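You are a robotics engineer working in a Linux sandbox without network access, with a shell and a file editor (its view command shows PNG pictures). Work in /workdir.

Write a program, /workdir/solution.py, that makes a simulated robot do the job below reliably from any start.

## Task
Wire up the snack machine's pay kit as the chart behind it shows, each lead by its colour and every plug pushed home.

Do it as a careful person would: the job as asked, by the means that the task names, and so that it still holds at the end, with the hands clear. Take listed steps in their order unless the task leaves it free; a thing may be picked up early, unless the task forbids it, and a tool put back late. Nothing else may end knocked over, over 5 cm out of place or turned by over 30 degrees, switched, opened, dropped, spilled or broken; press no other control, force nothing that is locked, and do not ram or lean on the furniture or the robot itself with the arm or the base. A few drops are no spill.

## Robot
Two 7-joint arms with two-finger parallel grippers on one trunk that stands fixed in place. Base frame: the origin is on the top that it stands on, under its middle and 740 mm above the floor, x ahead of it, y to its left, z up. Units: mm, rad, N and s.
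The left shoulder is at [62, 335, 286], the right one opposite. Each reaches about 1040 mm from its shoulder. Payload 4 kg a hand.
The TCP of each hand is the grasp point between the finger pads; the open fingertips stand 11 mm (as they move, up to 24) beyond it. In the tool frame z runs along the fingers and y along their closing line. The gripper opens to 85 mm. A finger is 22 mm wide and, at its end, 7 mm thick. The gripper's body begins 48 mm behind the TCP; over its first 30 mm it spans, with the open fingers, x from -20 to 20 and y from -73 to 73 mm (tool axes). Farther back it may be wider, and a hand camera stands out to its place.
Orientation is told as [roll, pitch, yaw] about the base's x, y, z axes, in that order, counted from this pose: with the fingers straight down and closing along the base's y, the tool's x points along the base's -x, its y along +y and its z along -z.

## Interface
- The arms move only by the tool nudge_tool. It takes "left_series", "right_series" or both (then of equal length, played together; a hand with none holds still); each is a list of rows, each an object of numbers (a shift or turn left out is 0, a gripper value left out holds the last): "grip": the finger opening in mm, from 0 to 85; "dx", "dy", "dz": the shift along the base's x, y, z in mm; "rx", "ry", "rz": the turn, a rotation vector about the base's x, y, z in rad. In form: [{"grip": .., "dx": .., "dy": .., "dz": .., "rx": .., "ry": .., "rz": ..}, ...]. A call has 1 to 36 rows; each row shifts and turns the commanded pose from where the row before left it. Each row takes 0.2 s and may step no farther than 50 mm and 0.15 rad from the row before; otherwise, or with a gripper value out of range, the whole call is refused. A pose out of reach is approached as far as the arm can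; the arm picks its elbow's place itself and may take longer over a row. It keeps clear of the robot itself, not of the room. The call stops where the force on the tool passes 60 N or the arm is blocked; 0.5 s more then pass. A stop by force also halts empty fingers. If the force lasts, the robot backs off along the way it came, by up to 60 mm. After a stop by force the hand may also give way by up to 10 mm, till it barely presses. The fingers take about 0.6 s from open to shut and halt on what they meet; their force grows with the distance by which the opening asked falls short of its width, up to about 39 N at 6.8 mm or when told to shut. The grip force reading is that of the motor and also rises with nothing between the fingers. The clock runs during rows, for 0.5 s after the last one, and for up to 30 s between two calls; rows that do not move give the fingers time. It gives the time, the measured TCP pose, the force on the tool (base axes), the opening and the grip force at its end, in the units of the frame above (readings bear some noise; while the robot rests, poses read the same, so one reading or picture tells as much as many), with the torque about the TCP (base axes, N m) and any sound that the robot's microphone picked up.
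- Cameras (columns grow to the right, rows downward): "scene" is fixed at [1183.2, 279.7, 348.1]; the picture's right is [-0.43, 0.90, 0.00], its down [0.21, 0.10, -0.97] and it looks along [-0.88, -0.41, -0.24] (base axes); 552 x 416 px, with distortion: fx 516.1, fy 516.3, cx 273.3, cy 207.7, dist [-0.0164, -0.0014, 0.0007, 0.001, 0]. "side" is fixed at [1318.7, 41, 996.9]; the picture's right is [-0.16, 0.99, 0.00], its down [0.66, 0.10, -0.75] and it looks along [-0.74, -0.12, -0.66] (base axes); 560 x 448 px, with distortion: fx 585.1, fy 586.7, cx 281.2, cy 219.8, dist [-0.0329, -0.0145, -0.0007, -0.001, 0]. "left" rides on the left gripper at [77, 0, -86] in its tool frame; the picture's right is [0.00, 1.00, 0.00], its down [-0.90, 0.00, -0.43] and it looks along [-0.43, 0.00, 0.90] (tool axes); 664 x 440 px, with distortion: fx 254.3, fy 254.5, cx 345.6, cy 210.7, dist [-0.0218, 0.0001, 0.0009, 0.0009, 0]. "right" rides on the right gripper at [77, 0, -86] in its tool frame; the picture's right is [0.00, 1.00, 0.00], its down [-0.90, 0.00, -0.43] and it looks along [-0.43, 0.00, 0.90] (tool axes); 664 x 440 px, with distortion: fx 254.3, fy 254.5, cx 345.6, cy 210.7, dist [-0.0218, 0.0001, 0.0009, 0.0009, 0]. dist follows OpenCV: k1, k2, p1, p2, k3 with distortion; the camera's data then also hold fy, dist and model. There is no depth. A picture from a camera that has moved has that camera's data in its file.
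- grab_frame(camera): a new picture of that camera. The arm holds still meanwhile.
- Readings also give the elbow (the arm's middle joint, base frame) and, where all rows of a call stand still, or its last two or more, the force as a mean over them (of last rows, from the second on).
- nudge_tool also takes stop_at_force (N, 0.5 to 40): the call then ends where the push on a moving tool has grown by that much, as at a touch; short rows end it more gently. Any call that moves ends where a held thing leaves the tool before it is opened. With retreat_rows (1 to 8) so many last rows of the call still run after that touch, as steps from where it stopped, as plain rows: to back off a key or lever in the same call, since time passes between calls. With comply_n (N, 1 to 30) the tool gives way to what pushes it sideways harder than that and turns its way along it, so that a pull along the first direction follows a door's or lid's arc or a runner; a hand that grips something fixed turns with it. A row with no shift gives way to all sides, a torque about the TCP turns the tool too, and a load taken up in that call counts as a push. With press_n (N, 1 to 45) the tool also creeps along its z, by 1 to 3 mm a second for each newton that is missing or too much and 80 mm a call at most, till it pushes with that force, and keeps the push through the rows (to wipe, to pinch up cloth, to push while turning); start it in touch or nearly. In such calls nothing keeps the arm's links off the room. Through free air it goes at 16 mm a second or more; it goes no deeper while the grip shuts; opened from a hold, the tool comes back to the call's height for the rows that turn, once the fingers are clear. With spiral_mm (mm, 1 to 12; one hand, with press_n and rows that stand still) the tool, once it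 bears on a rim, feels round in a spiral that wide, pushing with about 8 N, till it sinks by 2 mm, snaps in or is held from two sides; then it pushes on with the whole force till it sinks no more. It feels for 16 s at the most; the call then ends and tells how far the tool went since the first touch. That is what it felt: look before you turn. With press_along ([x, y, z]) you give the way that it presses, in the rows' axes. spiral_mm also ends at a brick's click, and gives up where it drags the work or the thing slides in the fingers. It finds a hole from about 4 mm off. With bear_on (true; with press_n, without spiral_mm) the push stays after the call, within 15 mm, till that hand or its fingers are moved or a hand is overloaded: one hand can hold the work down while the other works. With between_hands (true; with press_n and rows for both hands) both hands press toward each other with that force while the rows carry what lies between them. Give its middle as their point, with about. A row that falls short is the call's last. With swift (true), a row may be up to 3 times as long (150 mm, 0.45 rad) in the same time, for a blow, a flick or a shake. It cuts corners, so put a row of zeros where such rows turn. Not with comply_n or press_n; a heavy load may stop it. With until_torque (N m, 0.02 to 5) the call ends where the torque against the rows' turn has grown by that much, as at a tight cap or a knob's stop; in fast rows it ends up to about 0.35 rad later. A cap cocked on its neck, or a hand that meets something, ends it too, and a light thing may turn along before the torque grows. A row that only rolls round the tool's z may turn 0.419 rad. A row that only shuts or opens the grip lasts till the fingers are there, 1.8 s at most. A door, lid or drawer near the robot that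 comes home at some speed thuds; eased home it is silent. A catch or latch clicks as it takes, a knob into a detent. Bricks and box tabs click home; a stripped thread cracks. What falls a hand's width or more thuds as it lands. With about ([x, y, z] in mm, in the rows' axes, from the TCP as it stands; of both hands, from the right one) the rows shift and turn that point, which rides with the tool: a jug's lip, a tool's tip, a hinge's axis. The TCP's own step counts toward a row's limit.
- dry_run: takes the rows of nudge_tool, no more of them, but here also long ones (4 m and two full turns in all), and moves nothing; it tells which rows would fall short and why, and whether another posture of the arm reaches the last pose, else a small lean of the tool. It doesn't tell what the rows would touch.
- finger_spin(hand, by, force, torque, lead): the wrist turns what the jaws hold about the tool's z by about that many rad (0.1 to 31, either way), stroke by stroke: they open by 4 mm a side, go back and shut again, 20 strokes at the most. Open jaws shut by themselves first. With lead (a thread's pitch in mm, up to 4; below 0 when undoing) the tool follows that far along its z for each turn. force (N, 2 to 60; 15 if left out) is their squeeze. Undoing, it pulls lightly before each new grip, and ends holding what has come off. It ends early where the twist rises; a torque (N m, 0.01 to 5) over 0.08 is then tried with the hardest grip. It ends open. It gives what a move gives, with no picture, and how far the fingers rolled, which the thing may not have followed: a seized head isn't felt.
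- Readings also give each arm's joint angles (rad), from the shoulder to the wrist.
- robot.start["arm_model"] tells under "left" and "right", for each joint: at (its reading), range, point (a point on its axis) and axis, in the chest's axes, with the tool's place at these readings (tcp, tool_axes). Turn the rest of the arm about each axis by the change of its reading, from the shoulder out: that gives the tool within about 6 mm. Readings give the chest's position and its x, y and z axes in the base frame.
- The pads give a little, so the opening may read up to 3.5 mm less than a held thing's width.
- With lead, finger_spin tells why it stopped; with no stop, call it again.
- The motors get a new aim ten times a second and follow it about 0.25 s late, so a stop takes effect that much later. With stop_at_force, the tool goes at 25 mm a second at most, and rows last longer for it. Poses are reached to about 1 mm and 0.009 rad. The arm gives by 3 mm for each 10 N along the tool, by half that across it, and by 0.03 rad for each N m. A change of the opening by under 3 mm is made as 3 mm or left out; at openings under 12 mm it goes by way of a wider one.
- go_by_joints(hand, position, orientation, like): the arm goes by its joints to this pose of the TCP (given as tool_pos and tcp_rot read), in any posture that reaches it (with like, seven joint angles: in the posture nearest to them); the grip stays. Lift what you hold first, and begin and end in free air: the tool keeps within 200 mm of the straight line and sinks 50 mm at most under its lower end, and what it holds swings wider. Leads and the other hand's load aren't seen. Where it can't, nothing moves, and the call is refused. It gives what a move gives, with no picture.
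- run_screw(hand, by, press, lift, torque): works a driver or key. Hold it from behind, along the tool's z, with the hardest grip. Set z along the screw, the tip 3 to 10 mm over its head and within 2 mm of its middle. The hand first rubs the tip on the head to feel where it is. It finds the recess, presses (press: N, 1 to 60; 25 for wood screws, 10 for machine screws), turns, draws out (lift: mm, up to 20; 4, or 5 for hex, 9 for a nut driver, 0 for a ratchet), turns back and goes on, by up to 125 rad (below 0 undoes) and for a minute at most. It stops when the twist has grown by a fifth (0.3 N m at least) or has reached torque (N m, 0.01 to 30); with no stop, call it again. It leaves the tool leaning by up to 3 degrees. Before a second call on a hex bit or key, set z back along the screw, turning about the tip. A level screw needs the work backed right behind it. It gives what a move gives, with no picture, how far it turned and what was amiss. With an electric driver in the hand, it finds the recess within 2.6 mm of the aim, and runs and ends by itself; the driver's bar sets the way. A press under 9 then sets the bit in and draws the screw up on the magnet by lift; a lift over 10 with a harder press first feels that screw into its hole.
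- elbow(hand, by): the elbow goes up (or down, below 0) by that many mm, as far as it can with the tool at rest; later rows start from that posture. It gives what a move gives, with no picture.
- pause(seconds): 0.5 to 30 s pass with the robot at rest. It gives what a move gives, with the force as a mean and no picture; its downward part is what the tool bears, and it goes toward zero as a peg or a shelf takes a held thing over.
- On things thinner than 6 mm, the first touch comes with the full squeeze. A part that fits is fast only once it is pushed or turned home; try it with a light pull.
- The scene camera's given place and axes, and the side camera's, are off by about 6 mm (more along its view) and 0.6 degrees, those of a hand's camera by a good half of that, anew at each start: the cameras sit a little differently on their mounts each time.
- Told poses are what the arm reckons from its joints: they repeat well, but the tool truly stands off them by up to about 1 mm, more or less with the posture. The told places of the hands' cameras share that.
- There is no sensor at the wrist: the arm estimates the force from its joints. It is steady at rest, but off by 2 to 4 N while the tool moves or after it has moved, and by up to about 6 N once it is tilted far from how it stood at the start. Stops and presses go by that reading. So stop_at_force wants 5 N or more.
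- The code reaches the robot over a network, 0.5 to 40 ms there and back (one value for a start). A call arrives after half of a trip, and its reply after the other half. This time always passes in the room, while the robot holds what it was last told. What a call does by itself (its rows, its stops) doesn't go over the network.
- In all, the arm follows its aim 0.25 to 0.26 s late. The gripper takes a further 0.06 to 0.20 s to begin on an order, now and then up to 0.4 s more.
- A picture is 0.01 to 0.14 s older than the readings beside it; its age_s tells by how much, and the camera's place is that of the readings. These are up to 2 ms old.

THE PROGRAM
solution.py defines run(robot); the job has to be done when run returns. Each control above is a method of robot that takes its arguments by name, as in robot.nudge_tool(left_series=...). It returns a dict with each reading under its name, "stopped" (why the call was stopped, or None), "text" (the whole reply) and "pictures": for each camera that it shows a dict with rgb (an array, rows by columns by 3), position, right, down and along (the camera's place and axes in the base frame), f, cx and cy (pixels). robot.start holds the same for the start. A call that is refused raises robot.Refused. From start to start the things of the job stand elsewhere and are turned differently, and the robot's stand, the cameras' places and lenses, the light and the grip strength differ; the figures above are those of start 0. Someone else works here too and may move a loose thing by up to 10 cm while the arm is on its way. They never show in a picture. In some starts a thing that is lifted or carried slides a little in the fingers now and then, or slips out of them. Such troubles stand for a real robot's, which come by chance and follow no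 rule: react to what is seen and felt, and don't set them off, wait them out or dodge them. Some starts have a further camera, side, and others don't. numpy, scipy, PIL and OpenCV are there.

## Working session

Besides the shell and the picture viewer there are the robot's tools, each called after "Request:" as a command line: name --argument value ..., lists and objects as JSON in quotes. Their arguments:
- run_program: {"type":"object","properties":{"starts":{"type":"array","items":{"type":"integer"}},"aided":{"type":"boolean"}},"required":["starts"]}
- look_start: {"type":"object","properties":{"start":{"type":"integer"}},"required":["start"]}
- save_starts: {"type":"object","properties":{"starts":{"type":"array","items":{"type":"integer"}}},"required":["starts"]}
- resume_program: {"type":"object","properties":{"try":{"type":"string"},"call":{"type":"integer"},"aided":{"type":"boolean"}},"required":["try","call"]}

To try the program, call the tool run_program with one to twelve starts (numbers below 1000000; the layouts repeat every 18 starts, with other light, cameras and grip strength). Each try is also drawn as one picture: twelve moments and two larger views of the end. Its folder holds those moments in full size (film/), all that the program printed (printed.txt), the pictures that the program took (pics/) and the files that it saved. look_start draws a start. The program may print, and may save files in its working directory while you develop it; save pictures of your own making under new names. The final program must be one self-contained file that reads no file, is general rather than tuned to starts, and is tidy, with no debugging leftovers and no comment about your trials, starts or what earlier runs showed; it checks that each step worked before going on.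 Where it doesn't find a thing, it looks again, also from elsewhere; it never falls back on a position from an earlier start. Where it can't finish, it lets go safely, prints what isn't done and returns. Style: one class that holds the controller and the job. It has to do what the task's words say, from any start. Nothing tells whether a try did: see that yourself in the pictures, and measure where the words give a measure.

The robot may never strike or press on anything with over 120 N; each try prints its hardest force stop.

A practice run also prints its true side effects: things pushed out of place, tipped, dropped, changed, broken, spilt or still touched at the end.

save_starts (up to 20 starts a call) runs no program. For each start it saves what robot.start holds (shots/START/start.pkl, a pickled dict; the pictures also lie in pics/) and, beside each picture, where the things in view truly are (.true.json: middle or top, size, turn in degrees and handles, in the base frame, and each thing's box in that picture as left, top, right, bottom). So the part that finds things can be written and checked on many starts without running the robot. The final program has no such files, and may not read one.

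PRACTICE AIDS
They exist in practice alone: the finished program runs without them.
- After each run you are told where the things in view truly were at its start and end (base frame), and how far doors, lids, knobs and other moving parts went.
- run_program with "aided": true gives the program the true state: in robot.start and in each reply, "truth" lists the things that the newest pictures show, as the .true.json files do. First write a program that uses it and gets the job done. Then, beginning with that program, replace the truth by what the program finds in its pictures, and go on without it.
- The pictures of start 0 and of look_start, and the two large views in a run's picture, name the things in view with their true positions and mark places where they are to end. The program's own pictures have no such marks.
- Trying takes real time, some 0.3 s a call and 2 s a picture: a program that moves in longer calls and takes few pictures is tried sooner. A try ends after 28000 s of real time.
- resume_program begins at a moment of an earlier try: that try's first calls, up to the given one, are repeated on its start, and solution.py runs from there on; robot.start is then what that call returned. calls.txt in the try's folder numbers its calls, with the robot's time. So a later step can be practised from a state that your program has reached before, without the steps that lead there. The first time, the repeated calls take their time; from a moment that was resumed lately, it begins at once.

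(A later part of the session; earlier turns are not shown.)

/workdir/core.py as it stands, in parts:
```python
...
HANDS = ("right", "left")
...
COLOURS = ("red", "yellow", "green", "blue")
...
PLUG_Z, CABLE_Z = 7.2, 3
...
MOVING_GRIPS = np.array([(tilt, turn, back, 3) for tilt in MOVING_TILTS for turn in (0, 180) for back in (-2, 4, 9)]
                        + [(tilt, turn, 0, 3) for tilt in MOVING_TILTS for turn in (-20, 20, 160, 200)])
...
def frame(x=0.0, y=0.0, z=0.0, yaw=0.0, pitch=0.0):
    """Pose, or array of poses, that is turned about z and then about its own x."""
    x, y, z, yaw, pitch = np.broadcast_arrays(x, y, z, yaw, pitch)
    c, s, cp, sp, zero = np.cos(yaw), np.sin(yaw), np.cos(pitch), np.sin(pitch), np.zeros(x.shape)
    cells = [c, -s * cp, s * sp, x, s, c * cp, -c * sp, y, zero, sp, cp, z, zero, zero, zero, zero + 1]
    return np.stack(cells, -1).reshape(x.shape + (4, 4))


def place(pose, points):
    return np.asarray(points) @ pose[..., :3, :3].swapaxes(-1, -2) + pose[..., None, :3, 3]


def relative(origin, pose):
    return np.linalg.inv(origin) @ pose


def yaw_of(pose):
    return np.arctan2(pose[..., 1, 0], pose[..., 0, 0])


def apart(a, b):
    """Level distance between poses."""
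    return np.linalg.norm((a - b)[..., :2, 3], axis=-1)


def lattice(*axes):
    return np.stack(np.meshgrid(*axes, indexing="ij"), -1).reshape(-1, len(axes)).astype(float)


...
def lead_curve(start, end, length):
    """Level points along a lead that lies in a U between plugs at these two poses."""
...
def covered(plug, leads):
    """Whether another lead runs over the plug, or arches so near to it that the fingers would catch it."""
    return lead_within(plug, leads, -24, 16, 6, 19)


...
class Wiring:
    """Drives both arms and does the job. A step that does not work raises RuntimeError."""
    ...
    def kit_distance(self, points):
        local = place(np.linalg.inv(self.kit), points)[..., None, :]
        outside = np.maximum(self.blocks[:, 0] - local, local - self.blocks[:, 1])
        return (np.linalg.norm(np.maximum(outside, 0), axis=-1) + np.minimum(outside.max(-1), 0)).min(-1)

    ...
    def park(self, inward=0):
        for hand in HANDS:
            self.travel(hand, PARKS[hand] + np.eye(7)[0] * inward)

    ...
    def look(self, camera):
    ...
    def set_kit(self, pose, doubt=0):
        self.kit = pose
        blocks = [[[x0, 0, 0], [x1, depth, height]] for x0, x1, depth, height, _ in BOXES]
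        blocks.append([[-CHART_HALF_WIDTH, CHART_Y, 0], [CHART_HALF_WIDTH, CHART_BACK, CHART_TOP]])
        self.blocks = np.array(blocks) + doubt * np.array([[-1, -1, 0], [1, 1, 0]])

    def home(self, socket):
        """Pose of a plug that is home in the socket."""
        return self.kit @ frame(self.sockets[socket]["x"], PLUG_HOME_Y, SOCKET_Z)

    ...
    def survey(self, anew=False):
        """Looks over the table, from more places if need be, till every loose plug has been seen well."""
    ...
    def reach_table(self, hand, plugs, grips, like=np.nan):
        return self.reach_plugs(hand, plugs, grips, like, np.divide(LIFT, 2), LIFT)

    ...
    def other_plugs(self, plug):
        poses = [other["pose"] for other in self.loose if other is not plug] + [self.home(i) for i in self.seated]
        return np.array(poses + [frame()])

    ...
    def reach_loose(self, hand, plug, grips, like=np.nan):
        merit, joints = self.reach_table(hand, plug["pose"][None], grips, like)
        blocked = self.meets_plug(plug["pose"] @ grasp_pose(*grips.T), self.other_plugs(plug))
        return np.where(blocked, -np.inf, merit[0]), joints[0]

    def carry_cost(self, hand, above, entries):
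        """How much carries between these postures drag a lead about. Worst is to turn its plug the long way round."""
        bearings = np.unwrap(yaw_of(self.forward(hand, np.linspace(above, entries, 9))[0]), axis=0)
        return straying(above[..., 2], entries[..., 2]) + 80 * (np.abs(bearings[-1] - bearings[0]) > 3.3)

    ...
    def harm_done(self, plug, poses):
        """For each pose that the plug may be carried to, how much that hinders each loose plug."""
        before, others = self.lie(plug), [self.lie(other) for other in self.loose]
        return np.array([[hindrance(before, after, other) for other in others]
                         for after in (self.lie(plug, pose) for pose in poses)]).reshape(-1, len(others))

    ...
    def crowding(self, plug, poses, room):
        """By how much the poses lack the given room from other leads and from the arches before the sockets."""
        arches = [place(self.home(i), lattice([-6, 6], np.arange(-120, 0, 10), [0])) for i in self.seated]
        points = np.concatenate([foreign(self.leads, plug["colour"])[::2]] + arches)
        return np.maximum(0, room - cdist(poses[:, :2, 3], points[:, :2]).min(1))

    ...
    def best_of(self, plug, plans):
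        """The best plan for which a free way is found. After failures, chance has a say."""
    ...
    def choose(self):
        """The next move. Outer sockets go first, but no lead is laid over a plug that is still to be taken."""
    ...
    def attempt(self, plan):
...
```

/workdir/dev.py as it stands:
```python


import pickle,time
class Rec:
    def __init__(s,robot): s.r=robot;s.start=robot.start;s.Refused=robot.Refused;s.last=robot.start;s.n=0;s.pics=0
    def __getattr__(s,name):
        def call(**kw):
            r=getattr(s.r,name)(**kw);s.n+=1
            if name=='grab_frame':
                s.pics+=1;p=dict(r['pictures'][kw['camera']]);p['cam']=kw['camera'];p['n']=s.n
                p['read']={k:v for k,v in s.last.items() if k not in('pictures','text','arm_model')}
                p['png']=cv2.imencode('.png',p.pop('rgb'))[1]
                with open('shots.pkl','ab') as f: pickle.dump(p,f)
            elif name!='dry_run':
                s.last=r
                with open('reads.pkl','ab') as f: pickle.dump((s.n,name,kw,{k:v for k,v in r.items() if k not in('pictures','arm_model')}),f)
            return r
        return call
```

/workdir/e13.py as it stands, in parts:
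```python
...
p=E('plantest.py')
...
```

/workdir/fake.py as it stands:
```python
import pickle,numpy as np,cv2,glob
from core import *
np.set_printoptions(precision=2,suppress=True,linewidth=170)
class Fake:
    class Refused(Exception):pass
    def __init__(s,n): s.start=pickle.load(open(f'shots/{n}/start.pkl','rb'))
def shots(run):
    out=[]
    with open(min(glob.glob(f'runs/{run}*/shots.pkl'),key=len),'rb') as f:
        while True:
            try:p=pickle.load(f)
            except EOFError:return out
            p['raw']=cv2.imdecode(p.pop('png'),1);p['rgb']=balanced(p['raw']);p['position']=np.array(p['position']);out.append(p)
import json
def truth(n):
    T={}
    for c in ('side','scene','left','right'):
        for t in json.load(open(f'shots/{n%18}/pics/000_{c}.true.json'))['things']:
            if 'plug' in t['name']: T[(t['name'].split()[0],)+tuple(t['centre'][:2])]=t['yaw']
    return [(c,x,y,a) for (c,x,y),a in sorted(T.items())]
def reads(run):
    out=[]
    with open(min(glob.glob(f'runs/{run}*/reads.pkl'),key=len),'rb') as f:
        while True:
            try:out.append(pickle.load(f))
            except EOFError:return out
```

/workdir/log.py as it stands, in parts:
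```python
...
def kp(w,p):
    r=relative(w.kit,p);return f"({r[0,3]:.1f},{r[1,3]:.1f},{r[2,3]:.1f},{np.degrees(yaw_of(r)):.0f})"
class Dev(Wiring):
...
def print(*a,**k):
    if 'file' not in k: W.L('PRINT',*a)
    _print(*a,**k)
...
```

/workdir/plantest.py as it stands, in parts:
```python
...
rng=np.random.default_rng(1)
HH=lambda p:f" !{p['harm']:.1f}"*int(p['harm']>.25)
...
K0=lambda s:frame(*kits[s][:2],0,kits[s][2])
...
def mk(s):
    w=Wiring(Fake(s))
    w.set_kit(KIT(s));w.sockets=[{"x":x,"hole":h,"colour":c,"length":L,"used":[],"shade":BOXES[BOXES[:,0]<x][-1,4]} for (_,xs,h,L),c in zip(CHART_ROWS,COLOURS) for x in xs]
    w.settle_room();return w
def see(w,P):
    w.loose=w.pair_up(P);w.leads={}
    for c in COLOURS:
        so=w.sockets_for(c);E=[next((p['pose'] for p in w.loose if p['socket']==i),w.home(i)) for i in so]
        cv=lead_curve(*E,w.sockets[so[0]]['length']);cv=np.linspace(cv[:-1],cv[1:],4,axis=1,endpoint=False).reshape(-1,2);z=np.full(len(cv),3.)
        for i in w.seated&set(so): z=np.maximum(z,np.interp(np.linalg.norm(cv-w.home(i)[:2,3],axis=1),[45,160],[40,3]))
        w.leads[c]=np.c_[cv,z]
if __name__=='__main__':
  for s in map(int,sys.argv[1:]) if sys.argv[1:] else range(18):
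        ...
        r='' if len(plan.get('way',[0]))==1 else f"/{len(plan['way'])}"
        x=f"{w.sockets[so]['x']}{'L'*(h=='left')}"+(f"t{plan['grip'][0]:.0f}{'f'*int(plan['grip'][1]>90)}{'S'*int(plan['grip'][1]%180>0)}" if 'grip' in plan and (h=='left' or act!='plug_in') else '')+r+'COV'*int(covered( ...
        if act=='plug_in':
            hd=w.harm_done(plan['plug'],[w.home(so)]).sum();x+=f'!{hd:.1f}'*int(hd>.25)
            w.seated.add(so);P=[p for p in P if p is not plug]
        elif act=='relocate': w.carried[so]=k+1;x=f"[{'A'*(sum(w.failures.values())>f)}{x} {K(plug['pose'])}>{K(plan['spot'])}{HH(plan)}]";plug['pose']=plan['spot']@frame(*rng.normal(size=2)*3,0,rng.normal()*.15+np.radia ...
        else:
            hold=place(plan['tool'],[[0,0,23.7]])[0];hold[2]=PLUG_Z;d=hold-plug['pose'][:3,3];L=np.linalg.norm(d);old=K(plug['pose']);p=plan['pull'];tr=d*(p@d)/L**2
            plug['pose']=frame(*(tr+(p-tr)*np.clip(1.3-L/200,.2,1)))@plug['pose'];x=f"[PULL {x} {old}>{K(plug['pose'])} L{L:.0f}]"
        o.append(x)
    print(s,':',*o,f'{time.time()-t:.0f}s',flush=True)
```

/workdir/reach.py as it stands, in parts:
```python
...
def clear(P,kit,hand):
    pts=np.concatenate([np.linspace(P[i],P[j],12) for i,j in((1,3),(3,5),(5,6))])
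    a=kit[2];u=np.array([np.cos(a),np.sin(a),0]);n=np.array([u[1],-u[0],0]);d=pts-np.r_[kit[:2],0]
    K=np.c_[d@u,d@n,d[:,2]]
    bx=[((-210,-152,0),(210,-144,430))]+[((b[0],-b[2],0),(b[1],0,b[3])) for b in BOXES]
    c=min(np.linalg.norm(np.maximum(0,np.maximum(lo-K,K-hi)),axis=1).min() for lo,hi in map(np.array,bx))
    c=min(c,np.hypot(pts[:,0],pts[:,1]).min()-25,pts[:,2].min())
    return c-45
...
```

```bash
cd /workdir && cat > q18.py <<'E'
from plantest import *
for c in COLOURS:
    R=[]
    for s in range(18):
        P=[np.linalg.inv(K0(s))@frame(x,y,0,np.radians(a)) for cc,x,y,a in truth(s) if cc==c]
        if len(P)!=2: print('?',s,c,len(P));continue
        P.sort(key=lambda p:p[0,3]);m=(P[0]+P[1])[:2,3]/2;d=(P[1]-P[0])[:2,3]
        R.append((s,*m,np.hypot(*d),np.degrees(np.arctan2(d[1],d[0])),np.degrees(yaw_of(P[0])),P[0][1,3],P[1][1,3],P[0][0,3],P[1][0,3]))
    R=np.array(R);print(c);print(R.T.round().astype(int))
E
python3 q18.py
```

```text
red
[[   0    1    2    3    4    5    6    7    8    9   10   11   12   13   14   15   16   17]
 [-154 -214 -164 -202 -198 -207 -153 -149 -208 -165 -184 -200 -192 -136  -65 -124  -58 -148]
 [-152 -115  -55  -36  -72  -69 -170  -67 -124  -75  -12  -68  -68 -151  -37 -176 -164 -189]
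 [ 140  140  140  140  140  139  140  140  140  140  141  140  140  140  140  140  141  137]
 [ -20  -17   -9   -4   -7   27   24    4   36   31  -11    8  -10  -22   11  -17  -31    8]
 [ -20  -17   -9   -4   -7   26   24    4   35   31  -11    8  -10  -20   11  -16  -31   11]
 [-128  -94  -43  -32  -63 -100 -198  -72 -165 -111    1  -78  -55 -125  -50 -156 -128 -198]
 [-176 -135  -66  -41  -81  -38 -141  -62  -84  -38  -26  -58  -80 -178  -25 -196 -201 -180]
 [-220 -281 -234 -272 -267 -269 -217 -219 -265 -224 -253 -269 -261 -201 -134 -190 -118 -215]
 [ -88 -147  -95 -132 -128 -145  -89  -79 -151 -105 -115 -130 -123  -71    4  -57    2  -80]]
yellow
[[   0    1    2    3    4    5    6    7    8    9   10   11   12   13   14   15   16   17]
 [-133 -210 -189  -53 -162 -138 -158 -133 -205 -196 -178 -199 -182 -172 -146 -130 -189 -152]
 [ -93 -107  -74 -150 -177 -172 -176 -105 -132  -43 -114  -60 -148  -68 -122  -74 -150 -110]
 [ 286  280  279  280  280  288  280  280  280  280  280  281  280  280  281  280  279  280]
 [ -18   -5   -8   -4    8   12   13    2   26    8   12  -12    4   12    0  -20    0  -24]
 [ -17   -5   -8   -4    8   13   11    3   26    8   12  -12    4   11    0  -19    1  -20]
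 [ -48  -94  -53 -141 -196 -203 -208 -111 -194  -61 -144  -31 -159  -96 -121  -26 -151  -52]
 [-138 -120  -94 -158 -158 -141 -144  -99  -70  -25  -85  -90 -138  -40 -123 -122 -149 -168]
 [-269 -349 -327 -193 -301 -279 -294 -273 -331 -335 -315 -336 -322 -310 -286 -261 -328 -279]
 [   3  -70  -50   87  -23    3  -21    7  -79  -57  -41  -62  -43  -35   -6    2  -49  -25]]
green
[[   0    1    2    3    4    5    6    7    8    9   10   11   12   13   14   15   16   17]
 [ 141  148  165   69  151  146  181  168   88   56   67   56  195  152  155  168  157  173]
 [-185 -143  -89  -74 -134 -170 -109  -66 -128  -84 -181  -19  -69  -56 -163 -147 -113  -85]
 [ 140  139  140  140  140  140  140  139  140  139  140  141  140  140  140  139  140  139]
 [  11   -2   -1   11  -13   16   14   22   16   22   17   11   18   -7   28  -35  -13   -8]
 [  10   -3   -1   11  -13   16   14   22   17   31   17   11   18   -7   26  -35  -13   -8]
 [-198 -140  -88  -88 -119 -189 -126  -92 -148 -110 -202  -33  -90  -48 -196 -108  -96  -75]
 [-172 -145  -91  -61 -149 -150  -92  -40 -108  -59 -161   -5  -47  -64 -131 -187 -129  -95]
 [  72   79   95    0   83   78  113  103   21   -9    0  -13  128   82   93  111   90  104]
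 [ 209  218  235  138  219  213  249  232  155  121  134  125  262  221  217  225  225  242]]
blue
[[   0    1    2    3    4    5    6    7    8    9   10   11   12   13   14   15   16   17]
 [ 114  165  179  134  164  119  167  155  140  177  191  145  191  147  209  164  190  170]
 [ -48 -100 -129 -141 -111  -33  -96 -157  -67 -150  -92 -151  -98 -109  -83 -157 -118  -74]
 [ 281  284  280  280  280  280  280  280  279  277  280  280  280  281  280  280  280  280]
 [  -1   11  -22    4   -9   -3   21    5  -13  -11  -23    6   20    8   -3   18   -1    1]
 [  -3    6  -22   10   -9   -3   21    5   -8  -17  -23    6   20    8   -3   18   -1    2]
 [ -46 -127  -77 -151  -90  -26 -146 -169  -35 -123  -38 -166 -145 -128  -75 -200 -116  -77]
 [ -50  -73 -181 -131 -132  -40  -46 -145  -99 -177 -146 -136  -51  -89  -91 -114 -120  -70]
 [ -26   26   49   -5   25  -21   36   15    4   41   62    6   59    8   69   30   50   30]
 [ 255  304  309  274  303  259  298  294  275  312  320  284  323  286  349  297  330  310]]
```

```bash
cd /workdir && cat > q19.py <<'E'
from plantest import *
LEN=dict(zip(COLOURS,(410,660,410,640)))
def gaps(P):
    L={c:lead_curve(*[p for cc,p in P if cc==c],LEN[c]) for c in COLOURS if any(cc==c for cc,_ in P)}
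    body=lambda p:place(p,[[0,22,0],[0,10,0],[0,0,0],[0,-12,0],[0,-25,0]])[:,:2]
    pl=min([cdist(body(p),L[c]).min() for cc,p in P for c in L if c!=cc]+[999])
    pp=min([cdist(body(p),body(q)).min() for c,p in P for cc,q in P if c!=cc]+[999])
    return pl,pp
def synth(seed,K):
    r=np.random.default_rng(seed);w=Wiring(Fake(0));w.set_kit(frame());base=place(np.linalg.inv(K),[[62,-335,0]])[0]
    while True:
        P=[]
        for c,side,half in (('red',-1,70),('yellow',-1,140),('green',1,70),('blue',1,140)):
            for _ in range(100):
                m=frame(side*r.uniform(50,215),r.uniform(-190,-10),PLUG_Z,np.radians(np.clip(r.normal()*18,-38,38)))
                Q=[(c,m@frame(s*half)) for s in (-1,1)]
                pts=np.concatenate([place(p,lattice([-9,9],[-14,14,26],[0])) for _,p in Q])
                if w.kit_distance(pts).min()<1 or pts[:,1].min()<-225 or np.linalg.norm(pts-base,axis=1).min()<85: continue
                pl,pp=gaps(P+Q)
                if pl>PL and pp>PP: P+=Q;break
            else: break
        if len(P)==8: return P
PL,PP=16,24
def play(w,P):
    o=[];K=lambda p:str(relative(w.kit,p)[:2,3].round().astype(int).tolist()).replace(' ','')[1:-1];bad=0
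    for k in range(26):
        if len(w.seated)==8:break
        see(w,P);f=sum(w.failures.values());plan=w.choose()
        if plan is None: o.append('STUCK '+str([(p['colour'],K(p['pose']),round(np.degrees(yaw_of(relative(w.kit,p['pose']))))) for p in w.loose]));break
        h=plan['hand'];act=plan['act'].__name__;so=plan['plug']['socket'];plug=next(p for p in P if p['id']==plan['plug']['id'])
        x=f"{w.sockets[so]['x']}{'L'*(h=='left')}"+'COV'*int(covered(plan['plug'],w.leads))
        if act=='plug_in':
            hd=w.harm_done(plan['plug'],[w.home(so)]).sum();x+=f'!{hd:.1f}'*int(hd>.25)
            w.seated.add(so);P=[p for p in P if p is not plug]
        elif act=='relocate': w.carried[so]=k+1;w.sockets[so]['used'].append(plan['spot']);x=f"[{'A'*(sum(w.failures.values())>f)}{x} {K(plug['pose'])}>{K(plan['spot'])}{HH(plan)}]";plug['pose']=plan['spot']@frame(*rng.normal(size=2)*3,0,rng.normal()*.15+np.radians((plan['grip'][1]+90)%180-90))
        else:
            hold=place(plan['tool'],[[0,0,23.7]])[0];hold[2]=PLUG_Z;d=hold-plug['pose'][:3,3];L=np.linalg.norm(d);old=K(plug['pose']);p=plan['pull'];tr=d*(p@d)/L**2
            plug['pose']=frame(*(tr+(p-tr)*np.clip(1.3-L/200,.2,1)))@plug['pose'];x=f"[PULL {x} {old}>{K(plug['pose'])} L{L:.0f}]"
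        o.append(x)
    return o
if __name__=='__main__':
    if len(sys.argv)==1:
        for s in range(18): print(s,np.round(gaps([(c,frame(x,y,PLUG_Z,np.radians(a))) for c,x,y,a in truth(s)])),end='; ')
    else:
      for seed in range(int(sys.argv[1]),int(sys.argv[2])):
        w=mk(5 if seed%2 else 0);t=time.time()
        P=[dict(colour=c,pose=w.kit@p,quality=1,id=i) for i,(c,p) in enumerate(synth(seed,w.kit))]
        o=play(w,P);print(seed,'far' if seed%2 else 'near',len(o),'DONE' if len(w.seated)==8 else 'FAIL',*o,f'{time.time()-t:.0f}s',flush=True)
E
python3 q19.py
```

```text
0 [23. 61.]; 1 [47. 50.]; 2 [47. 40.]; 3 [17. 23.]; 4 [27. 53.]; 5 [21. 62.]; 6 [53. 52.]; 7 [ 4. 24.]; 8 [23. 66.]; 9 [17. 33.]; 10 [ 5. 76.]; 11 [10. 50.]; 12 [45. 56.]; 13 [27. 55.]; 14 [18. 54.]; 15 [ 5. 45.]; 16 [29. 34.]; 17 [33. 44.]; 
```

```bash
cd /workdir && export OMP_NUM_THREADS=1 OPENBLAS_NUM_THREADS=1; (python3 q19.py 0 60 > /tmp/a.txt 2>&1 & python3 q19.py 60 120 > /tmp/b.txt 2>&1; wait); echo finished
```

```text
Still running in the background as job /tmp/bash_jobs.1000/6f896a742d77 (pid 13278).
```

```bash
cd /workdir; cat /tmp/a.txt /tmp/b.txt | awk '{print $4}' | sort | uniq -c; cat /tmp/a.txt /tmp/b.txt | awk '{print $3}' | sort -n | uniq -c | tr '\n' ';'; echo; cat /tmp/a.txt /tmp/b.txt | awk '$4!="DONE" || $3>15' | cut -c1-800
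```

```text
     98 DONE
      3 8;      8 9;     24 10;     30 11;     16 12;     15 13;      2 14;
```

```bash
cd /workdir && cat /tmp/a.txt /tmp/b.txt > synth1.txt; awk '{print $4}' synth1.txt | sort | uniq -c; grep -c PULL synth1.txt; grep -c COV synth1.txt; grep -cE '[0-9L]![0-9]' synth1.txt; grep -E '[0-9L]![0-9]|FAIL' synth1.txt | cut -c1-420 | head -24
```

```text
    120 DONE
22
1
5
5 far 12 DONE -310 [310L 307,-191>150,-120] [310L 150,-124>150,-90] 310L -190 -25 -75!0.4 [PULL 190 230,-195>112,-173 L153] 25 [190L 112,-173>90,-48] 190L 75 72s
36 near 8 DONE -310L -190 75 25 -75 -25 190!0.3 310L 9s
44 near 11 DONE [-310 -348,-186>-210,-65] -310L 310L -190 190 [A75 -72,-135>-120,-120 !0.7] [A-25 68,-170>90,-160 !0.3] -75!0.3 25 -25 75 40s
111 far 13 DONE -310 -190 [A25 -69,-124>-120,-90 !1.0] -75 75 25 [310L 206,-176>120,-90 !1.0] [190L 272,-116>210,-90] 310L!0.7 [-25L 138,-154>120,-90] -25L [190L 208,-87>120,-48] 190L 73s
119 far 14 DONE -75 75 25 [A190L 281,-167>330,-200 !0.3] [190L 326,-202>210,-160] [-25L 141,-164>120,-90] -25L [190L 206,-162>120,-65] 190L [310L 246,-199>120,-120] 310L -310!0.3 [-190 -275,-40>-240,-48] -190 63s
```

```bash
cd /workdir
cat > scramble.py <<'E'


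def scramble(w):
    r=np.random.default_rng(int(abs(np.sum(w.robot.start['pictures']['scene']['rgb'].astype(np.int64))))%100000)
    done=0
    for colour in r.permutation(COLOURS):
        if done>=3: break
        shift=None;moved=[]
        for k in range(2):
            w.survey()
            P=[p for p in w.loose if p['colour']==colour and p['socket'] not in moved]
            if not P: break
            r.shuffle(P);plan=None
            for plug in P:
                here=relative(w.kit,plug['pose']);n=300
                if shift is None:
                    a=r.uniform(0,2*np.pi,n);d=r.uniform(45,110,n);S=np.c_[d*np.cos(a),d*np.sin(a),r.normal(0,.3,n).clip(-.6,.6)]
                else: S=shift+r.normal(size=(n,3))*[1,1,.003]*np.linspace(5,35,n)[:,None]
                loc=frame(here[0,3]+S[:,0],here[1,3]+S[:,1],PLUG_Z,S[:,2]);spots=w.kit@loc
                side=np.sign(w.sockets[plug['socket']]['x']-w.sockets[plug['socket']^1]['x'])
                span=side*(loc[:,0,3]-relative(w.kit,plug['partner'])[0,3]);L=w.sockets[plug['socket']]['length']
                ok=(loc[:,1,3]<-30)&(loc[:,1,3]>-205)&(abs(loc[:,0,3])<345)&(apart(spots[:,None],w.other_plugs(plug)).min(1)>45)&(w.crowding(plug,spots,26)==0)&(span>.2*L)&(span<.55*L)
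                if shift is None:
                    o=relative(w.kit,plug['partner'])[:2,3]+S[:,:2];ok&=(o[:,1]<-30)&(o[:,1]>-205)&(abs(o[:,0])<345)
                ok=np.flatnonzero(ok)[:12]
                if not len(ok) or covered(plug,w.leads): continue
                plans=[]
                for hand in HANDS:
                    take,above=w.reach_loose(hand,plug,MOVING_GRIPS)
                    take=np.minimum(take,20)-np.abs(MOVING_GRIPS-[5,0,4,3])@[.5,.1,1,0]-25*(MOVING_GRIPS[:,1]%180!=0)
                    best=[i for i in np.argsort(-take)[:4] if np.isfinite(take[i])]
                    if best:
                        put,entries=w.reach_table(hand,spots[ok],MOVING_GRIPS[best],above[best,2])
                        merit=take[best]+np.minimum(put,15)-w.carry_cost(hand,above[best],entries)-2*np.arange(len(ok))[:,None]
                        plans+=[dict(act=w.relocate,merit=merit[i,j],hand=hand,grip=MOVING_GRIPS[best[j]],above=above[best[j]],entry=entries[i,j],spot=spots[ok[i]],S=S[ok[i]]) for i,j in np.argwhere(np.isfinite(merit))]
                plan=w.best_of(plug,plans)
                if plan is not None and plan['merit']>-40: break
                plan=None
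            if plan is None: break
            w.L('SCR',colour,kp(w,plug['pose']),kp(w,plan['spot']))
            try: w.attempt(plan)
            except RuntimeError as e: w.L('SCRFAIL',e);break
            shift=plan['S'];moved.append(plug['socket']);done+=.5
    w.carried.clear();w.failures.clear();w.remedies.clear()
    for s in w.sockets: s['used']=[]
    w.park();w.look('side');w.L('SCRAMBLED')
_wire=Dev.wire
def wire(s):
    scramble(s);_wire(s)
Dev.wire=wire
E
cat core.py dev.py log.py scramble.py > solution.py && python3 -c "import solution"
```

```text
(no output)
```

Request:
run_program --starts '[306,307,308,309,310,311,312,313,314,321,322,323]'

```text
start 306: the program ran to its end; ended at 715 s after 418 calls; force stops 0; side effects: none; picture: runs/049_start306/film.png
truly, at the start (base frame, mm): red lead middle [354.0, -280.0, 5.0]; red plug middle [245.0, -209.0, 8.0], turned 25.0 degrees; red plug middle [372.0, -150.0, 8.0], turned 24.0 degrees; yellow lead middle [345.0, -260.0, 3.0]; yellow plug middle [154.0, -187.0, 8.0], turned 28.0 degrees; yellow plug middle [410.0, -59.0, 8.0], turned 23.0 degrees; green lead middle [631.0, -60.0, 3.0]; green plug middle [580.0, 63.0, 8.0], turned 53.0 degrees; green plug middle [501.0, -52.0, 8.0], turned 55.0 degrees; blue lead middle [529.0, -24.0, 3.0]; blue plug middle [526.0, 181.0, 8.0], turned 44.0 degrees; blue plug middle [324.0, -14.0, 8.0], turned 42.0 degrees
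truly, at the end (base frame, mm): red lead middle [303.0, -146.0, 19.0]; red plug middle [186.0, -108.0, 40.0], turned 45.0 degrees; red plug middle [268.0, -27.0, 40.0], turned 45.0 degrees; yellow lead middle [338.0, -145.0, 14.0]; yellow plug middle [100.0, -192.0, 40.0], turned 45.0 degrees; yellow plug middle [373.0, 80.0, 40.0], turned 45.0 degrees; green lead middle [449.0, 13.0, 22.0]; green plug middle [454.0, 162.0, 40.0], turned 45.0 degrees; green plug middle [302.0, 10.0, 40.0], turned 45.0 degrees; blue lead middle [550.0, 46.0, 14.0]; blue plug middle [540.0, 245.0, 40.0], turned 45.0 degrees; blue plug middle [338.0, 43.0, 40.0], turned 45.0 degrees
All eight plugs are home.

start 307: the program ran to its end; ended at 914 s after 512 calls; force stops 0; side effects: none; picture: runs/049_start307/film.png
truly, at the start (base frame, mm): red lead middle [297.0, -283.0, 3.0]; red plug middle [183.0, -219.0, 8.0], turned 28.0 degrees; red plug middle [307.0, -153.0, 8.0], turned 28.0 degrees; yellow lead middle [339.0, -294.0, 3.0]; yellow plug middle [135.0, -267.0, 8.0], turned 40.0 degrees; yellow plug middle [350.0, -88.0, 8.0], turned 40.0 degrees; green lead middle [596.0, -33.0, 4.0]; green plug middle [572.0, 98.0, 8.0], turned 40.0 degrees; green plug middle [470.0, 3.0, 8.0], turned 42.0 degrees; blue lead middle [620.0, 1.0, 3.0]; blue plug middle [582.0, 210.0, 8.0], turned 53.0 degrees; blue plug middle [423.0, -25.0, 8.0], turned 51.0 degrees
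truly, at the end (base frame, mm): red lead middle [303.0, -145.0, 19.0]; red plug middle [186.0, -108.0, 40.0], turned 45.0 degrees; red plug middle [268.0, -27.0, 40.0], turned 45.0 degrees; yellow lead middle [329.0, -155.0, 14.0]; yellow plug middle [100.0, -192.0, 40.0], turned 45.0 degrees; yellow plug middle [372.0, 80.0, 40.0], turned 45.0 degrees; green lead middle [455.0, 16.0, 24.0]; green plug middle [454.0, 162.0, 40.0], turned 45.0 degrees; green plug middle [302.0, 10.0, 40.0], turned 45.0 degrees; blue lead middle [514.0, 38.0, 14.0]; blue plug middle [540.0, 245.0, 40.0], turned 45.0 degrees; blue plug middle [338.0, 43.0, 40.0], turned 45.0 degrees
All eight plugs are home.

start 308: the program ran to its end; ended at 828 s after 467 calls; force stops 0; side effects: none; picture: runs/049_start308/film.png
truly, at the start (base frame, mm): red lead middle [292.0, -195.0, 3.0]; red plug middle [171.0, -147.0, 8.0], turned 36.0 degrees; red plug middle [285.0, -65.0, 8.0], turned 36.0 degrees; yellow lead middle [315.0, -258.0, 3.0]; yellow plug middle [112.0, -220.0, 8.0], turned 37.0 degrees; yellow plug middle [336.0, -53.0, 8.0], turned 37.0 degrees; green lead middle [563.0, 22.0, 3.0]; green plug middle [536.0, 151.0, 8.0], turned 44.0 degrees; green plug middle [435.0, 54.0, 8.0], turned 44.0 degrees; blue lead middle [582.0, -54.0, 3.0]; blue plug middle [652.0, 139.0, 8.0], turned 23.0 degrees; blue plug middle [394.0, 29.0, 8.0], turned 23.0 degrees
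truly, at the end (base frame, mm): red lead middle [304.0, -144.0, 19.0]; red plug middle [186.0, -108.0, 40.0], turned 45.0 degrees; red plug middle [268.0, -27.0, 40.0], turned 46.0 degrees; yellow lead middle [331.0, -153.0, 14.0]; yellow plug middle [100.0, -192.0, 40.0], turned 45.0 degrees; yellow plug middle [373.0, 80.0, 40.0], turned 46.0 degrees; green lead middle [451.0, 14.0, 21.0]; green plug middle [454.0, 162.0, 40.0], turned 45.0 degrees; green plug middle [302.0, 10.0, 40.0], turned 46.0 degrees; blue lead middle [544.0, 40.0, 13.0]; blue plug middle [540.0, 245.0, 40.0], turned 45.0 degrees; blue plug middle [339.0, 44.0, 40.0], turned 45.0 degrees
All eight plugs are home.

start 309: the program ran to its end; ended at 936 s after 531 calls; force stops 0; side effects: none; picture: runs/049_start309/film.png
truly, at the start (base frame, mm): red lead middle [264.0, -213.0, 3.0]; red plug middle [139.0, -176.0, 8.0], turned 41.0 degrees; red plug middle [244.0, -84.0, 8.0], turned 41.0 degrees; yellow lead middle [476.0, -218.0, -5.0]; yellow plug middle [272.0, -197.0, 8.0], turned 41.0 degrees; yellow plug middle [482.0, -12.0, 8.0], turned 41.0 degrees; green lead middle [503.0, -27.0, 3.0]; green plug middle [449.0, 93.0, 8.0], turned 56.0 degrees; green plug middle [371.0, -23.0, 8.0], turned 56.0 degrees; blue lead middle [617.0, -65.0, -3.0]; blue plug middle [595.0, 140.0, 8.0], turned 48.0 degrees; blue plug middle [412.0, -72.0, 8.0], turned 55.0 degrees
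truly, at the end (base frame, mm): red lead middle [303.0, -146.0, 19.0]; red plug middle [186.0, -109.0, 40.0], turned 44.0 degrees; red plug middle [267.0, -27.0, 40.0], turned 45.0 degrees; yellow lead middle [334.0, -152.0, 13.0]; yellow plug middle [100.0, -192.0, 40.0], turned 45.0 degrees; yellow plug middle [373.0, 80.0, 40.0], turned 45.0 degrees; green lead middle [450.0, 13.0, 20.0]; green plug middle [454.0, 162.0, 40.0], turned 45.0 degrees; green plug middle [302.0, 10.0, 40.0], turned 45.0 degrees; blue lead middle [538.0, 36.0, 13.0]; blue plug middle [540.0, 245.0, 40.0], turned 45.0 degrees; blue plug middle [339.0, 44.0, 40.0], turned 45.0 degrees
Setback: the blue plug does not sit right in the fingers.
All eight plugs are home.

start 310: the program ran to its end; ended at 1247 s after 695 calls; force stops 0; side effects: none; picture: runs/049_start310/film.png
truly, at the start (base frame, mm): red lead middle [287.0, -226.0, 3.0]; red plug middle [164.0, -182.0, 8.0], turned 38.0 degrees; red plug middle [275.0, -96.0, 8.0], turned 38.0 degrees; yellow lead middle [438.0, -279.0, -8.0]; yellow plug middle [234.0, -300.0, 8.0], turned 53.0 degrees; yellow plug middle [404.0, -77.0, 8.0], turned 53.0 degrees; green lead middle [569.0, -31.0, 3.0]; green plug middle [569.0, 101.0, 8.0], turned 32.0 degrees; green plug middle [451.0, 26.0, 8.0], turned 32.0 degrees; blue lead middle [592.0, -32.0, 3.0]; blue plug middle [616.0, 172.0, 8.0], turned 36.0 degrees; blue plug middle [390.0, 6.0, 8.0], turned 36.0 degrees
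truly, at the end (base frame, mm): red lead middle [303.0, -146.0, 20.0]; red plug middle [186.0, -108.0, 40.0], turned 45.0 degrees; red plug middle [268.0, -27.0, 40.0], turned 45.0 degrees; yellow lead middle [329.0, -150.0, 15.0]; yellow plug middle [100.0, -192.0, 40.0], turned 45.0 degrees; yellow plug middle [372.0, 80.0, 40.0], turned 45.0 degrees; green lead middle [462.0, 31.0, 22.0]; green plug middle [455.0, 162.0, 40.0], turned 47.0 degrees; green plug middle [302.0, 10.0, 40.0], turned 45.0 degrees; blue lead middle [547.0, 43.0, 13.0]; blue plug middle [540.0, 245.0, 40.0], turned 45.0 degrees; blue plug middle [339.0, 44.0, 40.0], turned 45.0 degrees
Setback: the right arm met something: stopped in row 2 (right hand): the force on the tool changed by as much as was asked; the commanded pose now lies on the row's line, as far along as the tool got.
Setback: another lead lies over the green plug.
Setback: the yellow lead hangs before the socket.
All eight plugs are home.

start 311: the program ran to its end; ended at 1524 s after 805 calls; force stops 0; side effects: none; picture: runs/049_start311/film.png
truly, at the start (base frame, mm): red lead middle [451.0, -57.0, 3.0]; red plug middle [325.0, -88.0, 8.0], turned 71.0 degrees; red plug middle [369.0, 44.0, 8.0], turned 71.0 degrees; yellow lead middle [595.0, -122.0, -8.0]; yellow plug middle [391.0, -167.0, 8.0], turned 58.0 degrees; yellow plug middle [546.0, 76.0, 8.0], turned 62.0 degrees; green lead middle [766.0, 103.0, 4.0]; green plug middle [701.0, 218.0, 8.0], turned 62.0 degrees; green plug middle [634.0, 95.0, 8.0], turned 61.0 degrees; blue lead middle [652.0, 123.0, 3.0]; blue plug middle [656.0, 328.0, 8.0], turned 42.0 degrees; blue plug middle [448.0, 140.0, 8.0], turned 42.0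 degrees
truly, at the end (base frame, mm): red lead middle [447.0, -1.0, 18.0]; red plug middle [328.0, 33.0, 39.0], turned 46.0 degrees; red plug middle [409.0, 114.0, 40.0], turned 45.0 degrees; yellow lead middle [480.0, -6.0, 13.0]; yellow plug middle [242.0, -50.0, 40.0], turned 46.0 degrees; yellow plug middle [514.0, 221.0, 40.0], turned 45.0 degrees; green lead middle [590.0, 153.0, 17.0]; green plug middle [595.0, 303.0, 40.0], turned 45.0 degrees; green plug middle [445.0, 151.0, 39.0], turned 49.0 degrees; blue lead middle [627.0, 188.0, 17.0]; blue plug middle [681.0, 386.0, 40.0], turned 45.0 degrees; blue plug middle [480.0, 185.0, 41.0], turned -135.0 degrees
Setback: the fingers closed to 2.7 mm, not on what they were meant to.
Setback: the right arm met something: stopped in row 3 (right hand): the force on the tool changed by as much as was asked; the commanded pose now lies on the row's line, as far along as the tool got.
Setback: the red plug did not go home.
Setback: another lead lies over the blue plug.
Setback: the fingers closed to 3.3 mm, not on what they were meant to.
Setback: the blue plug is no longer where it was seen.
Setback: the blue plug is no longer where it was seen.
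Setback: the blue plug is no longer where it was seen.
Setback: the blue plug is no longer where it was seen.
Setback: the blue plug is no longer where it was seen.
Setback: the blue plug is no longer where it was seen.
Setback: the blue plug is no longer where it was seen.
Setback: the blue plug is no longer where it was seen.
Setback: the right arm met something: stopped in row 1 (right hand): the force on the tool changed by as much as was asked; the commanded pose now lies on the row's line, as far along as the tool got.
All eight plugs are home.

start 312: the program ran to its end; ended at 1377 s after 723 calls; force stops 0; side effects: none; picture: runs/049_start312/film.png
truly, at the start (base frame, mm): red lead middle [568.0, -88.0, 3.0]; red plug middle [440.0, -114.0, 8.0], turned 69.0 degrees; red plug middle [490.0, 17.0, 8.0], turned 69.0 degrees; yellow lead middle [593.0, -134.0, -10.0]; yellow plug middle [392.0, -175.0, 8.0], turned 56.0 degrees; yellow plug middle [540.0, 63.0, 8.0], turned 58.0 degrees; green lead middle [754.0, 173.0, 3.0]; green plug middle [694.0, 291.0, 8.0], turned 59.0 degrees; green plug middle [622.0, 171.0, 8.0], turned 59.0 degrees; blue lead middle [776.0, 170.0, 3.0]; blue plug middle [696.0, 358.0, 8.0], turned 66.0 degrees; blue plug middle [582.0, 102.0, 8.0], turned 66.0 degrees
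truly, at the end (base frame, mm): red lead middle [445.0, -4.0, 19.0]; red plug middle [328.0, 33.0, 39.0], turned 45.0 degrees; red plug middle [409.0, 114.0, 40.0], turned 45.0 degrees; yellow lead middle [472.0, -13.0, 14.0]; yellow plug middle [242.0, -50.0, 40.0], turned 45.0 degrees; yellow plug middle [514.0, 222.0, 40.0], turned 45.0 degrees; green lead middle [592.0, 153.0, 25.0]; green plug middle [595.0, 303.0, 40.0], turned 45.0 degrees; green plug middle [443.0, 151.0, 40.0], turned 45.0 degrees; blue lead middle [678.0, 175.0, 13.0]; blue plug middle [681.0, 386.0, 40.0], turned 45.0 degrees; blue plug middle [480.0, 185.0, 40.0], turned 45.0 degrees
Setback: the left arm met something: stopped in row 1 (left hand): the force on the tool changed by as much as was asked; the commanded pose now lies on the row's line, as far along as the tool got.
Setback: the left arm met something: stopped in row 2 (left hand): the force on the tool changed by as much as was asked; the commanded pose now lies on the row's line, as far along as the tool got.
All eight plugs are home.

start 313: the program ran to its end; ended at 1219 s after 648 calls; force stops 0; side effects: none; picture: runs/049_start313/film.png
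truly, at the start (base frame, mm): red lead middle [473.0, -49.0, 3.0]; red plug middle [344.0, -29.0, 8.0], turned 49.0 degrees; red plug middle [436.0, 77.0, 8.0], turned 49.0 degrees; yellow lead middle [517.0, -113.0, 3.0]; yellow plug middle [334.0, -94.0, 8.0], turned 48.0 degrees; yellow plug middle [523.0, 112.0, 8.0], turned 48.0 degrees; green lead middle [716.0, 204.0, 3.0]; green plug middle [641.0, 313.0, 8.0], turned 67.0 degrees; green plug middle [586.0, 185.0, 8.0], turned 67.0 degrees; blue lead middle [783.0, 80.0, -5.0]; blue plug middle [759.0, 282.0, 8.0], turned 50.0 degrees; blue plug middle [579.0, 68.0, 8.0], turned 50.0 degrees
truly, at the end (base frame, mm): red lead middle [445.0, -3.0, 20.0]; red plug middle [328.0, 33.0, 40.0], turned 45.0 degrees; red plug middle [409.0, 114.0, 40.0], turned 45.0 degrees; yellow lead middle [457.0, -25.0, 14.0]; yellow plug middle [242.0, -50.0, 40.0], turned 45.0 degrees; yellow plug middle [514.0, 222.0, 40.0], turned 45.0 degrees; green lead middle [591.0, 153.0, 22.0]; green plug middle [595.0, 303.0, 40.0], turned 45.0 degrees; green plug middle [443.0, 151.0, 40.0], turned 45.0 degrees; blue lead middle [692.0, 189.0, 13.0]; blue plug middle [681.0, 386.0, 40.0], turned 45.0 degrees; blue plug middle [480.0, 185.0, 40.0], turned 45.0 degrees
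All eight plugs are home.

start 314: the program ran to its end; ended at 2353 s after 1147 calls; force stops 0; side effects: none; picture: runs/049_start314/film.png
truly, at the start (base frame, mm): red lead middle [500.0, -73.0, 3.0]; red plug middle [380.0, -123.0, 8.0], turned 80.0 degrees; red plug middle [403.0, 15.0, 8.0], turned 80.0 degrees; yellow lead middle [543.0, -103.0, 3.0]; yellow plug middle [354.0, -190.0, 8.0], turned 71.0 degrees; yellow plug middle [444.0, 75.0, 8.0], turned 73.0 degrees; green lead middle [701.0, 98.0, 3.0]; green plug middle [637.0, 214.0, 8.0], turned 61.0 degrees; green plug middle [570.0, 91.0, 8.0], turned 62.0 degrees; blue lead middle [676.0, 104.0, 4.0]; blue plug middle [715.0, 306.0, 8.0], turned 29.0 degrees; blue plug middle [478.0, 159.0, 8.0], turned 37.0 degrees
truly, at the end (base frame, mm): red lead middle [444.0, -4.0, 18.0]; red plug middle [328.0, 33.0, 40.0], turned 45.0 degrees; red plug middle [409.0, 114.0, 40.0], turned 45.0 degrees; yellow lead middle [462.0, 12.0, 17.0]; yellow plug middle [242.0, -50.0, 40.0], turned 45.0 degrees; yellow plug middle [514.0, 222.0, 40.0], turned 46.0 degrees; green lead middle [592.0, 154.0, 19.0]; green plug middle [595.0, 302.0, 40.0], turned 42.0 degrees; green plug middle [443.0, 151.0, 40.0], turned 45.0 degrees; blue lead middle [617.0, 164.0, 16.0]; blue plug middle [681.0, 386.0, 40.0], turned 45.0 degrees; blue plug middle [480.0, 185.0, 40.0], turned -135.0 degrees
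Setback: the right arm met something: stopped in row 4 (right hand): the force on the tool changed by as much as was asked; the commanded pose now lies on the row's line, as far along as the tool got.
Setback: the right arm met something: stopped in row 2 (right hand): the force on the tool changed by as much as was asked; the commanded pose now lies on the row's line, as far along as the tool got.
Setback: the left arm met something: stopped in row 2 (left hand): the force on the tool changed by as much as was asked; the commanded pose now lies on the row's line, as far along as the tool got.
Setback: the green plug does not sit right in the fingers.
Setback: the left arm met something: stopped in row 1 (left hand): the force on the tool changed by as much as was asked; the commanded pose now lies on the row's line, as far along as the tool got.
All eight plugs are home.

start 321: the program ran to its end; ended at 1194 s after 667 calls; force stops 0; side effects: none; picture: runs/049_start321/film.png
truly, at the start (base frame, mm): red lead middle [535.0, -136.0, 5.0]; red plug middle [420.0, -72.0, 8.0], turned 29.0 degrees; red plug middle [543.0, -6.0, 8.0], turned 28.0 degrees; yellow lead middle [471.0, -107.0, 3.0]; yellow plug middle [278.0, -30.0, 8.0], turned 26.0 degrees; yellow plug middle [532.0, 88.0, 8.0], turned 26.0 degrees; green lead middle [696.0, 79.0, 3.0]; green plug middle [736.0, 200.0, 8.0], turned 10.0 degrees; green plug middle [599.0, 175.0, 8.0], turned 10.0 degrees; blue lead middle [804.0, 110.0, -2.0]; blue plug middle [735.0, 302.0, 8.0], turned 63.0 degrees; blue plug middle [607.0, 53.0, 8.0], turned 63.0 degrees
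truly, at the end (base frame, mm): red lead middle [445.0, -3.0, 19.0]; red plug middle [328.0, 33.0, 40.0], turned 45.0 degrees; red plug middle [409.0, 114.0, 40.0], turned 45.0 degrees; yellow lead middle [486.0, 3.0, 13.0]; yellow plug middle [243.0, -50.0, 40.0], turned 48.0 degrees; yellow plug middle [514.0, 222.0, 40.0], turned 45.0 degrees; green lead middle [594.0, 157.0, 22.0]; green plug middle [595.0, 303.0, 40.0], turned 45.0 degrees; green plug middle [443.0, 151.0, 40.0], turned 45.0 degrees; blue lead middle [691.0, 187.0, 14.0]; blue plug middle [681.0, 386.0, 40.0], turned 45.0 degrees; blue plug middle [480.0, 185.0, 40.0], turned 45.0 degrees
Setback: another lead lies over the blue plug.
Setback: another lead lies over the blue plug.
All eight plugs are home.

start 322: the program ran to its end; ended at 1239 s after 670 calls; force stops 0; side effects: none; picture: runs/049_start322/film.png
truly, at the start (base frame, mm): red lead middle [555.0, -81.0, 4.0]; red plug middle [460.0, 10.0, 8.0], turned 14.0 degrees; red plug middle [597.0, 43.0, 8.0], turned 14.0 degrees; yellow lead middle [534.0, -161.0, -4.0]; yellow plug middle [328.0, -155.0, 8.0], turned 46.0 degrees; yellow plug middle [524.0, 44.0, 8.0], turned 45.0 degrees; green lead middle [703.0, 120.0, 3.0]; green plug middle [704.0, 252.0, 8.0], turned 32.0 degrees; green plug middle [585.0, 179.0, 8.0], turned 32.0 degrees; blue lead middle [776.0, 127.0, 3.0]; blue plug middle [772.0, 332.0, 8.0], turned 44.0 degrees; blue plug middle [571.0, 137.0, 8.0], turned 44.0 degrees
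truly, at the end (base frame, mm): red lead middle [445.0, -4.0, 19.0]; red plug middle [328.0, 33.0, 40.0], turned 45.0 degrees; red plug middle [409.0, 114.0, 40.0], turned 46.0 degrees; yellow lead middle [472.0, -12.0, 14.0]; yellow plug middle [242.0, -50.0, 40.0], turned 45.0 degrees; yellow plug middle [514.0, 222.0, 40.0], turned 45.0 degrees; green lead middle [592.0, 155.0, 19.0]; green plug middle [595.0, 303.0, 39.0], turned 45.0 degrees; green plug middle [443.0, 151.0, 40.0], turned 45.0 degrees; blue lead middle [685.0, 181.0, 13.0]; blue plug middle [681.0, 386.0, 40.0], turned 45.0 degrees; blue plug middle [480.0, 185.0, 40.0], turned 45.0 degrees
All eight plugs are home.

start 323: the program ran to its end; ended at 1160 s after 655 calls; force stops 0; side effects: none; picture: runs/049_start323/film.png
truly, at the start (base frame, mm): red lead middle [560.0, -122.0, 5.0]; red plug middle [430.0, -110.0, 8.0], turned 56.0 degrees; red plug middle [513.0, -1.0, 8.0], turned 52.0 degrees; yellow lead middle [473.0, -146.0, 3.0]; yellow plug middle [282.0, -52.0, 8.0], turned 25.0 degrees; yellow plug middle [544.0, 46.0, 8.0], turned 21.0 degrees; green lead middle [692.0, 155.0, 3.0]; green plug middle [681.0, 286.0, 8.0], turned 37.0 degrees; green plug middle [569.0, 203.0, 8.0], turned 37.0 degrees; blue lead middle [723.0, 147.0, 3.0]; blue plug middle [711.0, 352.0, 8.0], turned 47.0 degrees; blue plug middle [518.0, 149.0, 8.0], turned 47.0 degrees
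truly, at the end (base frame, mm): red lead middle [446.0, -3.0, 19.0]; red plug middle [328.0, 33.0, 40.0], turned 46.0 degrees; red plug middle [409.0, 115.0, 40.0], turned 47.0 degrees; yellow lead middle [477.0, -7.0, 14.0]; yellow plug middle [242.0, -50.0, 40.0], turned 46.0 degrees; yellow plug middle [514.0, 222.0, 40.0], turned 46.0 degrees; green lead middle [594.0, 154.0, 25.0]; green plug middle [595.0, 303.0, 40.0], turned 46.0 degrees; green plug middle [443.0, 151.0, 40.0], turned 46.0 degrees; blue lead middle [691.0, 186.0, 14.0]; blue plug middle [681.0, 386.0, 40.0], turned 45.0 degrees; blue plug middle [480.0, 185.0, 40.0], turned 46.0 degrees
Setback: the red plug did not go home.
All eight plugs are home.
```

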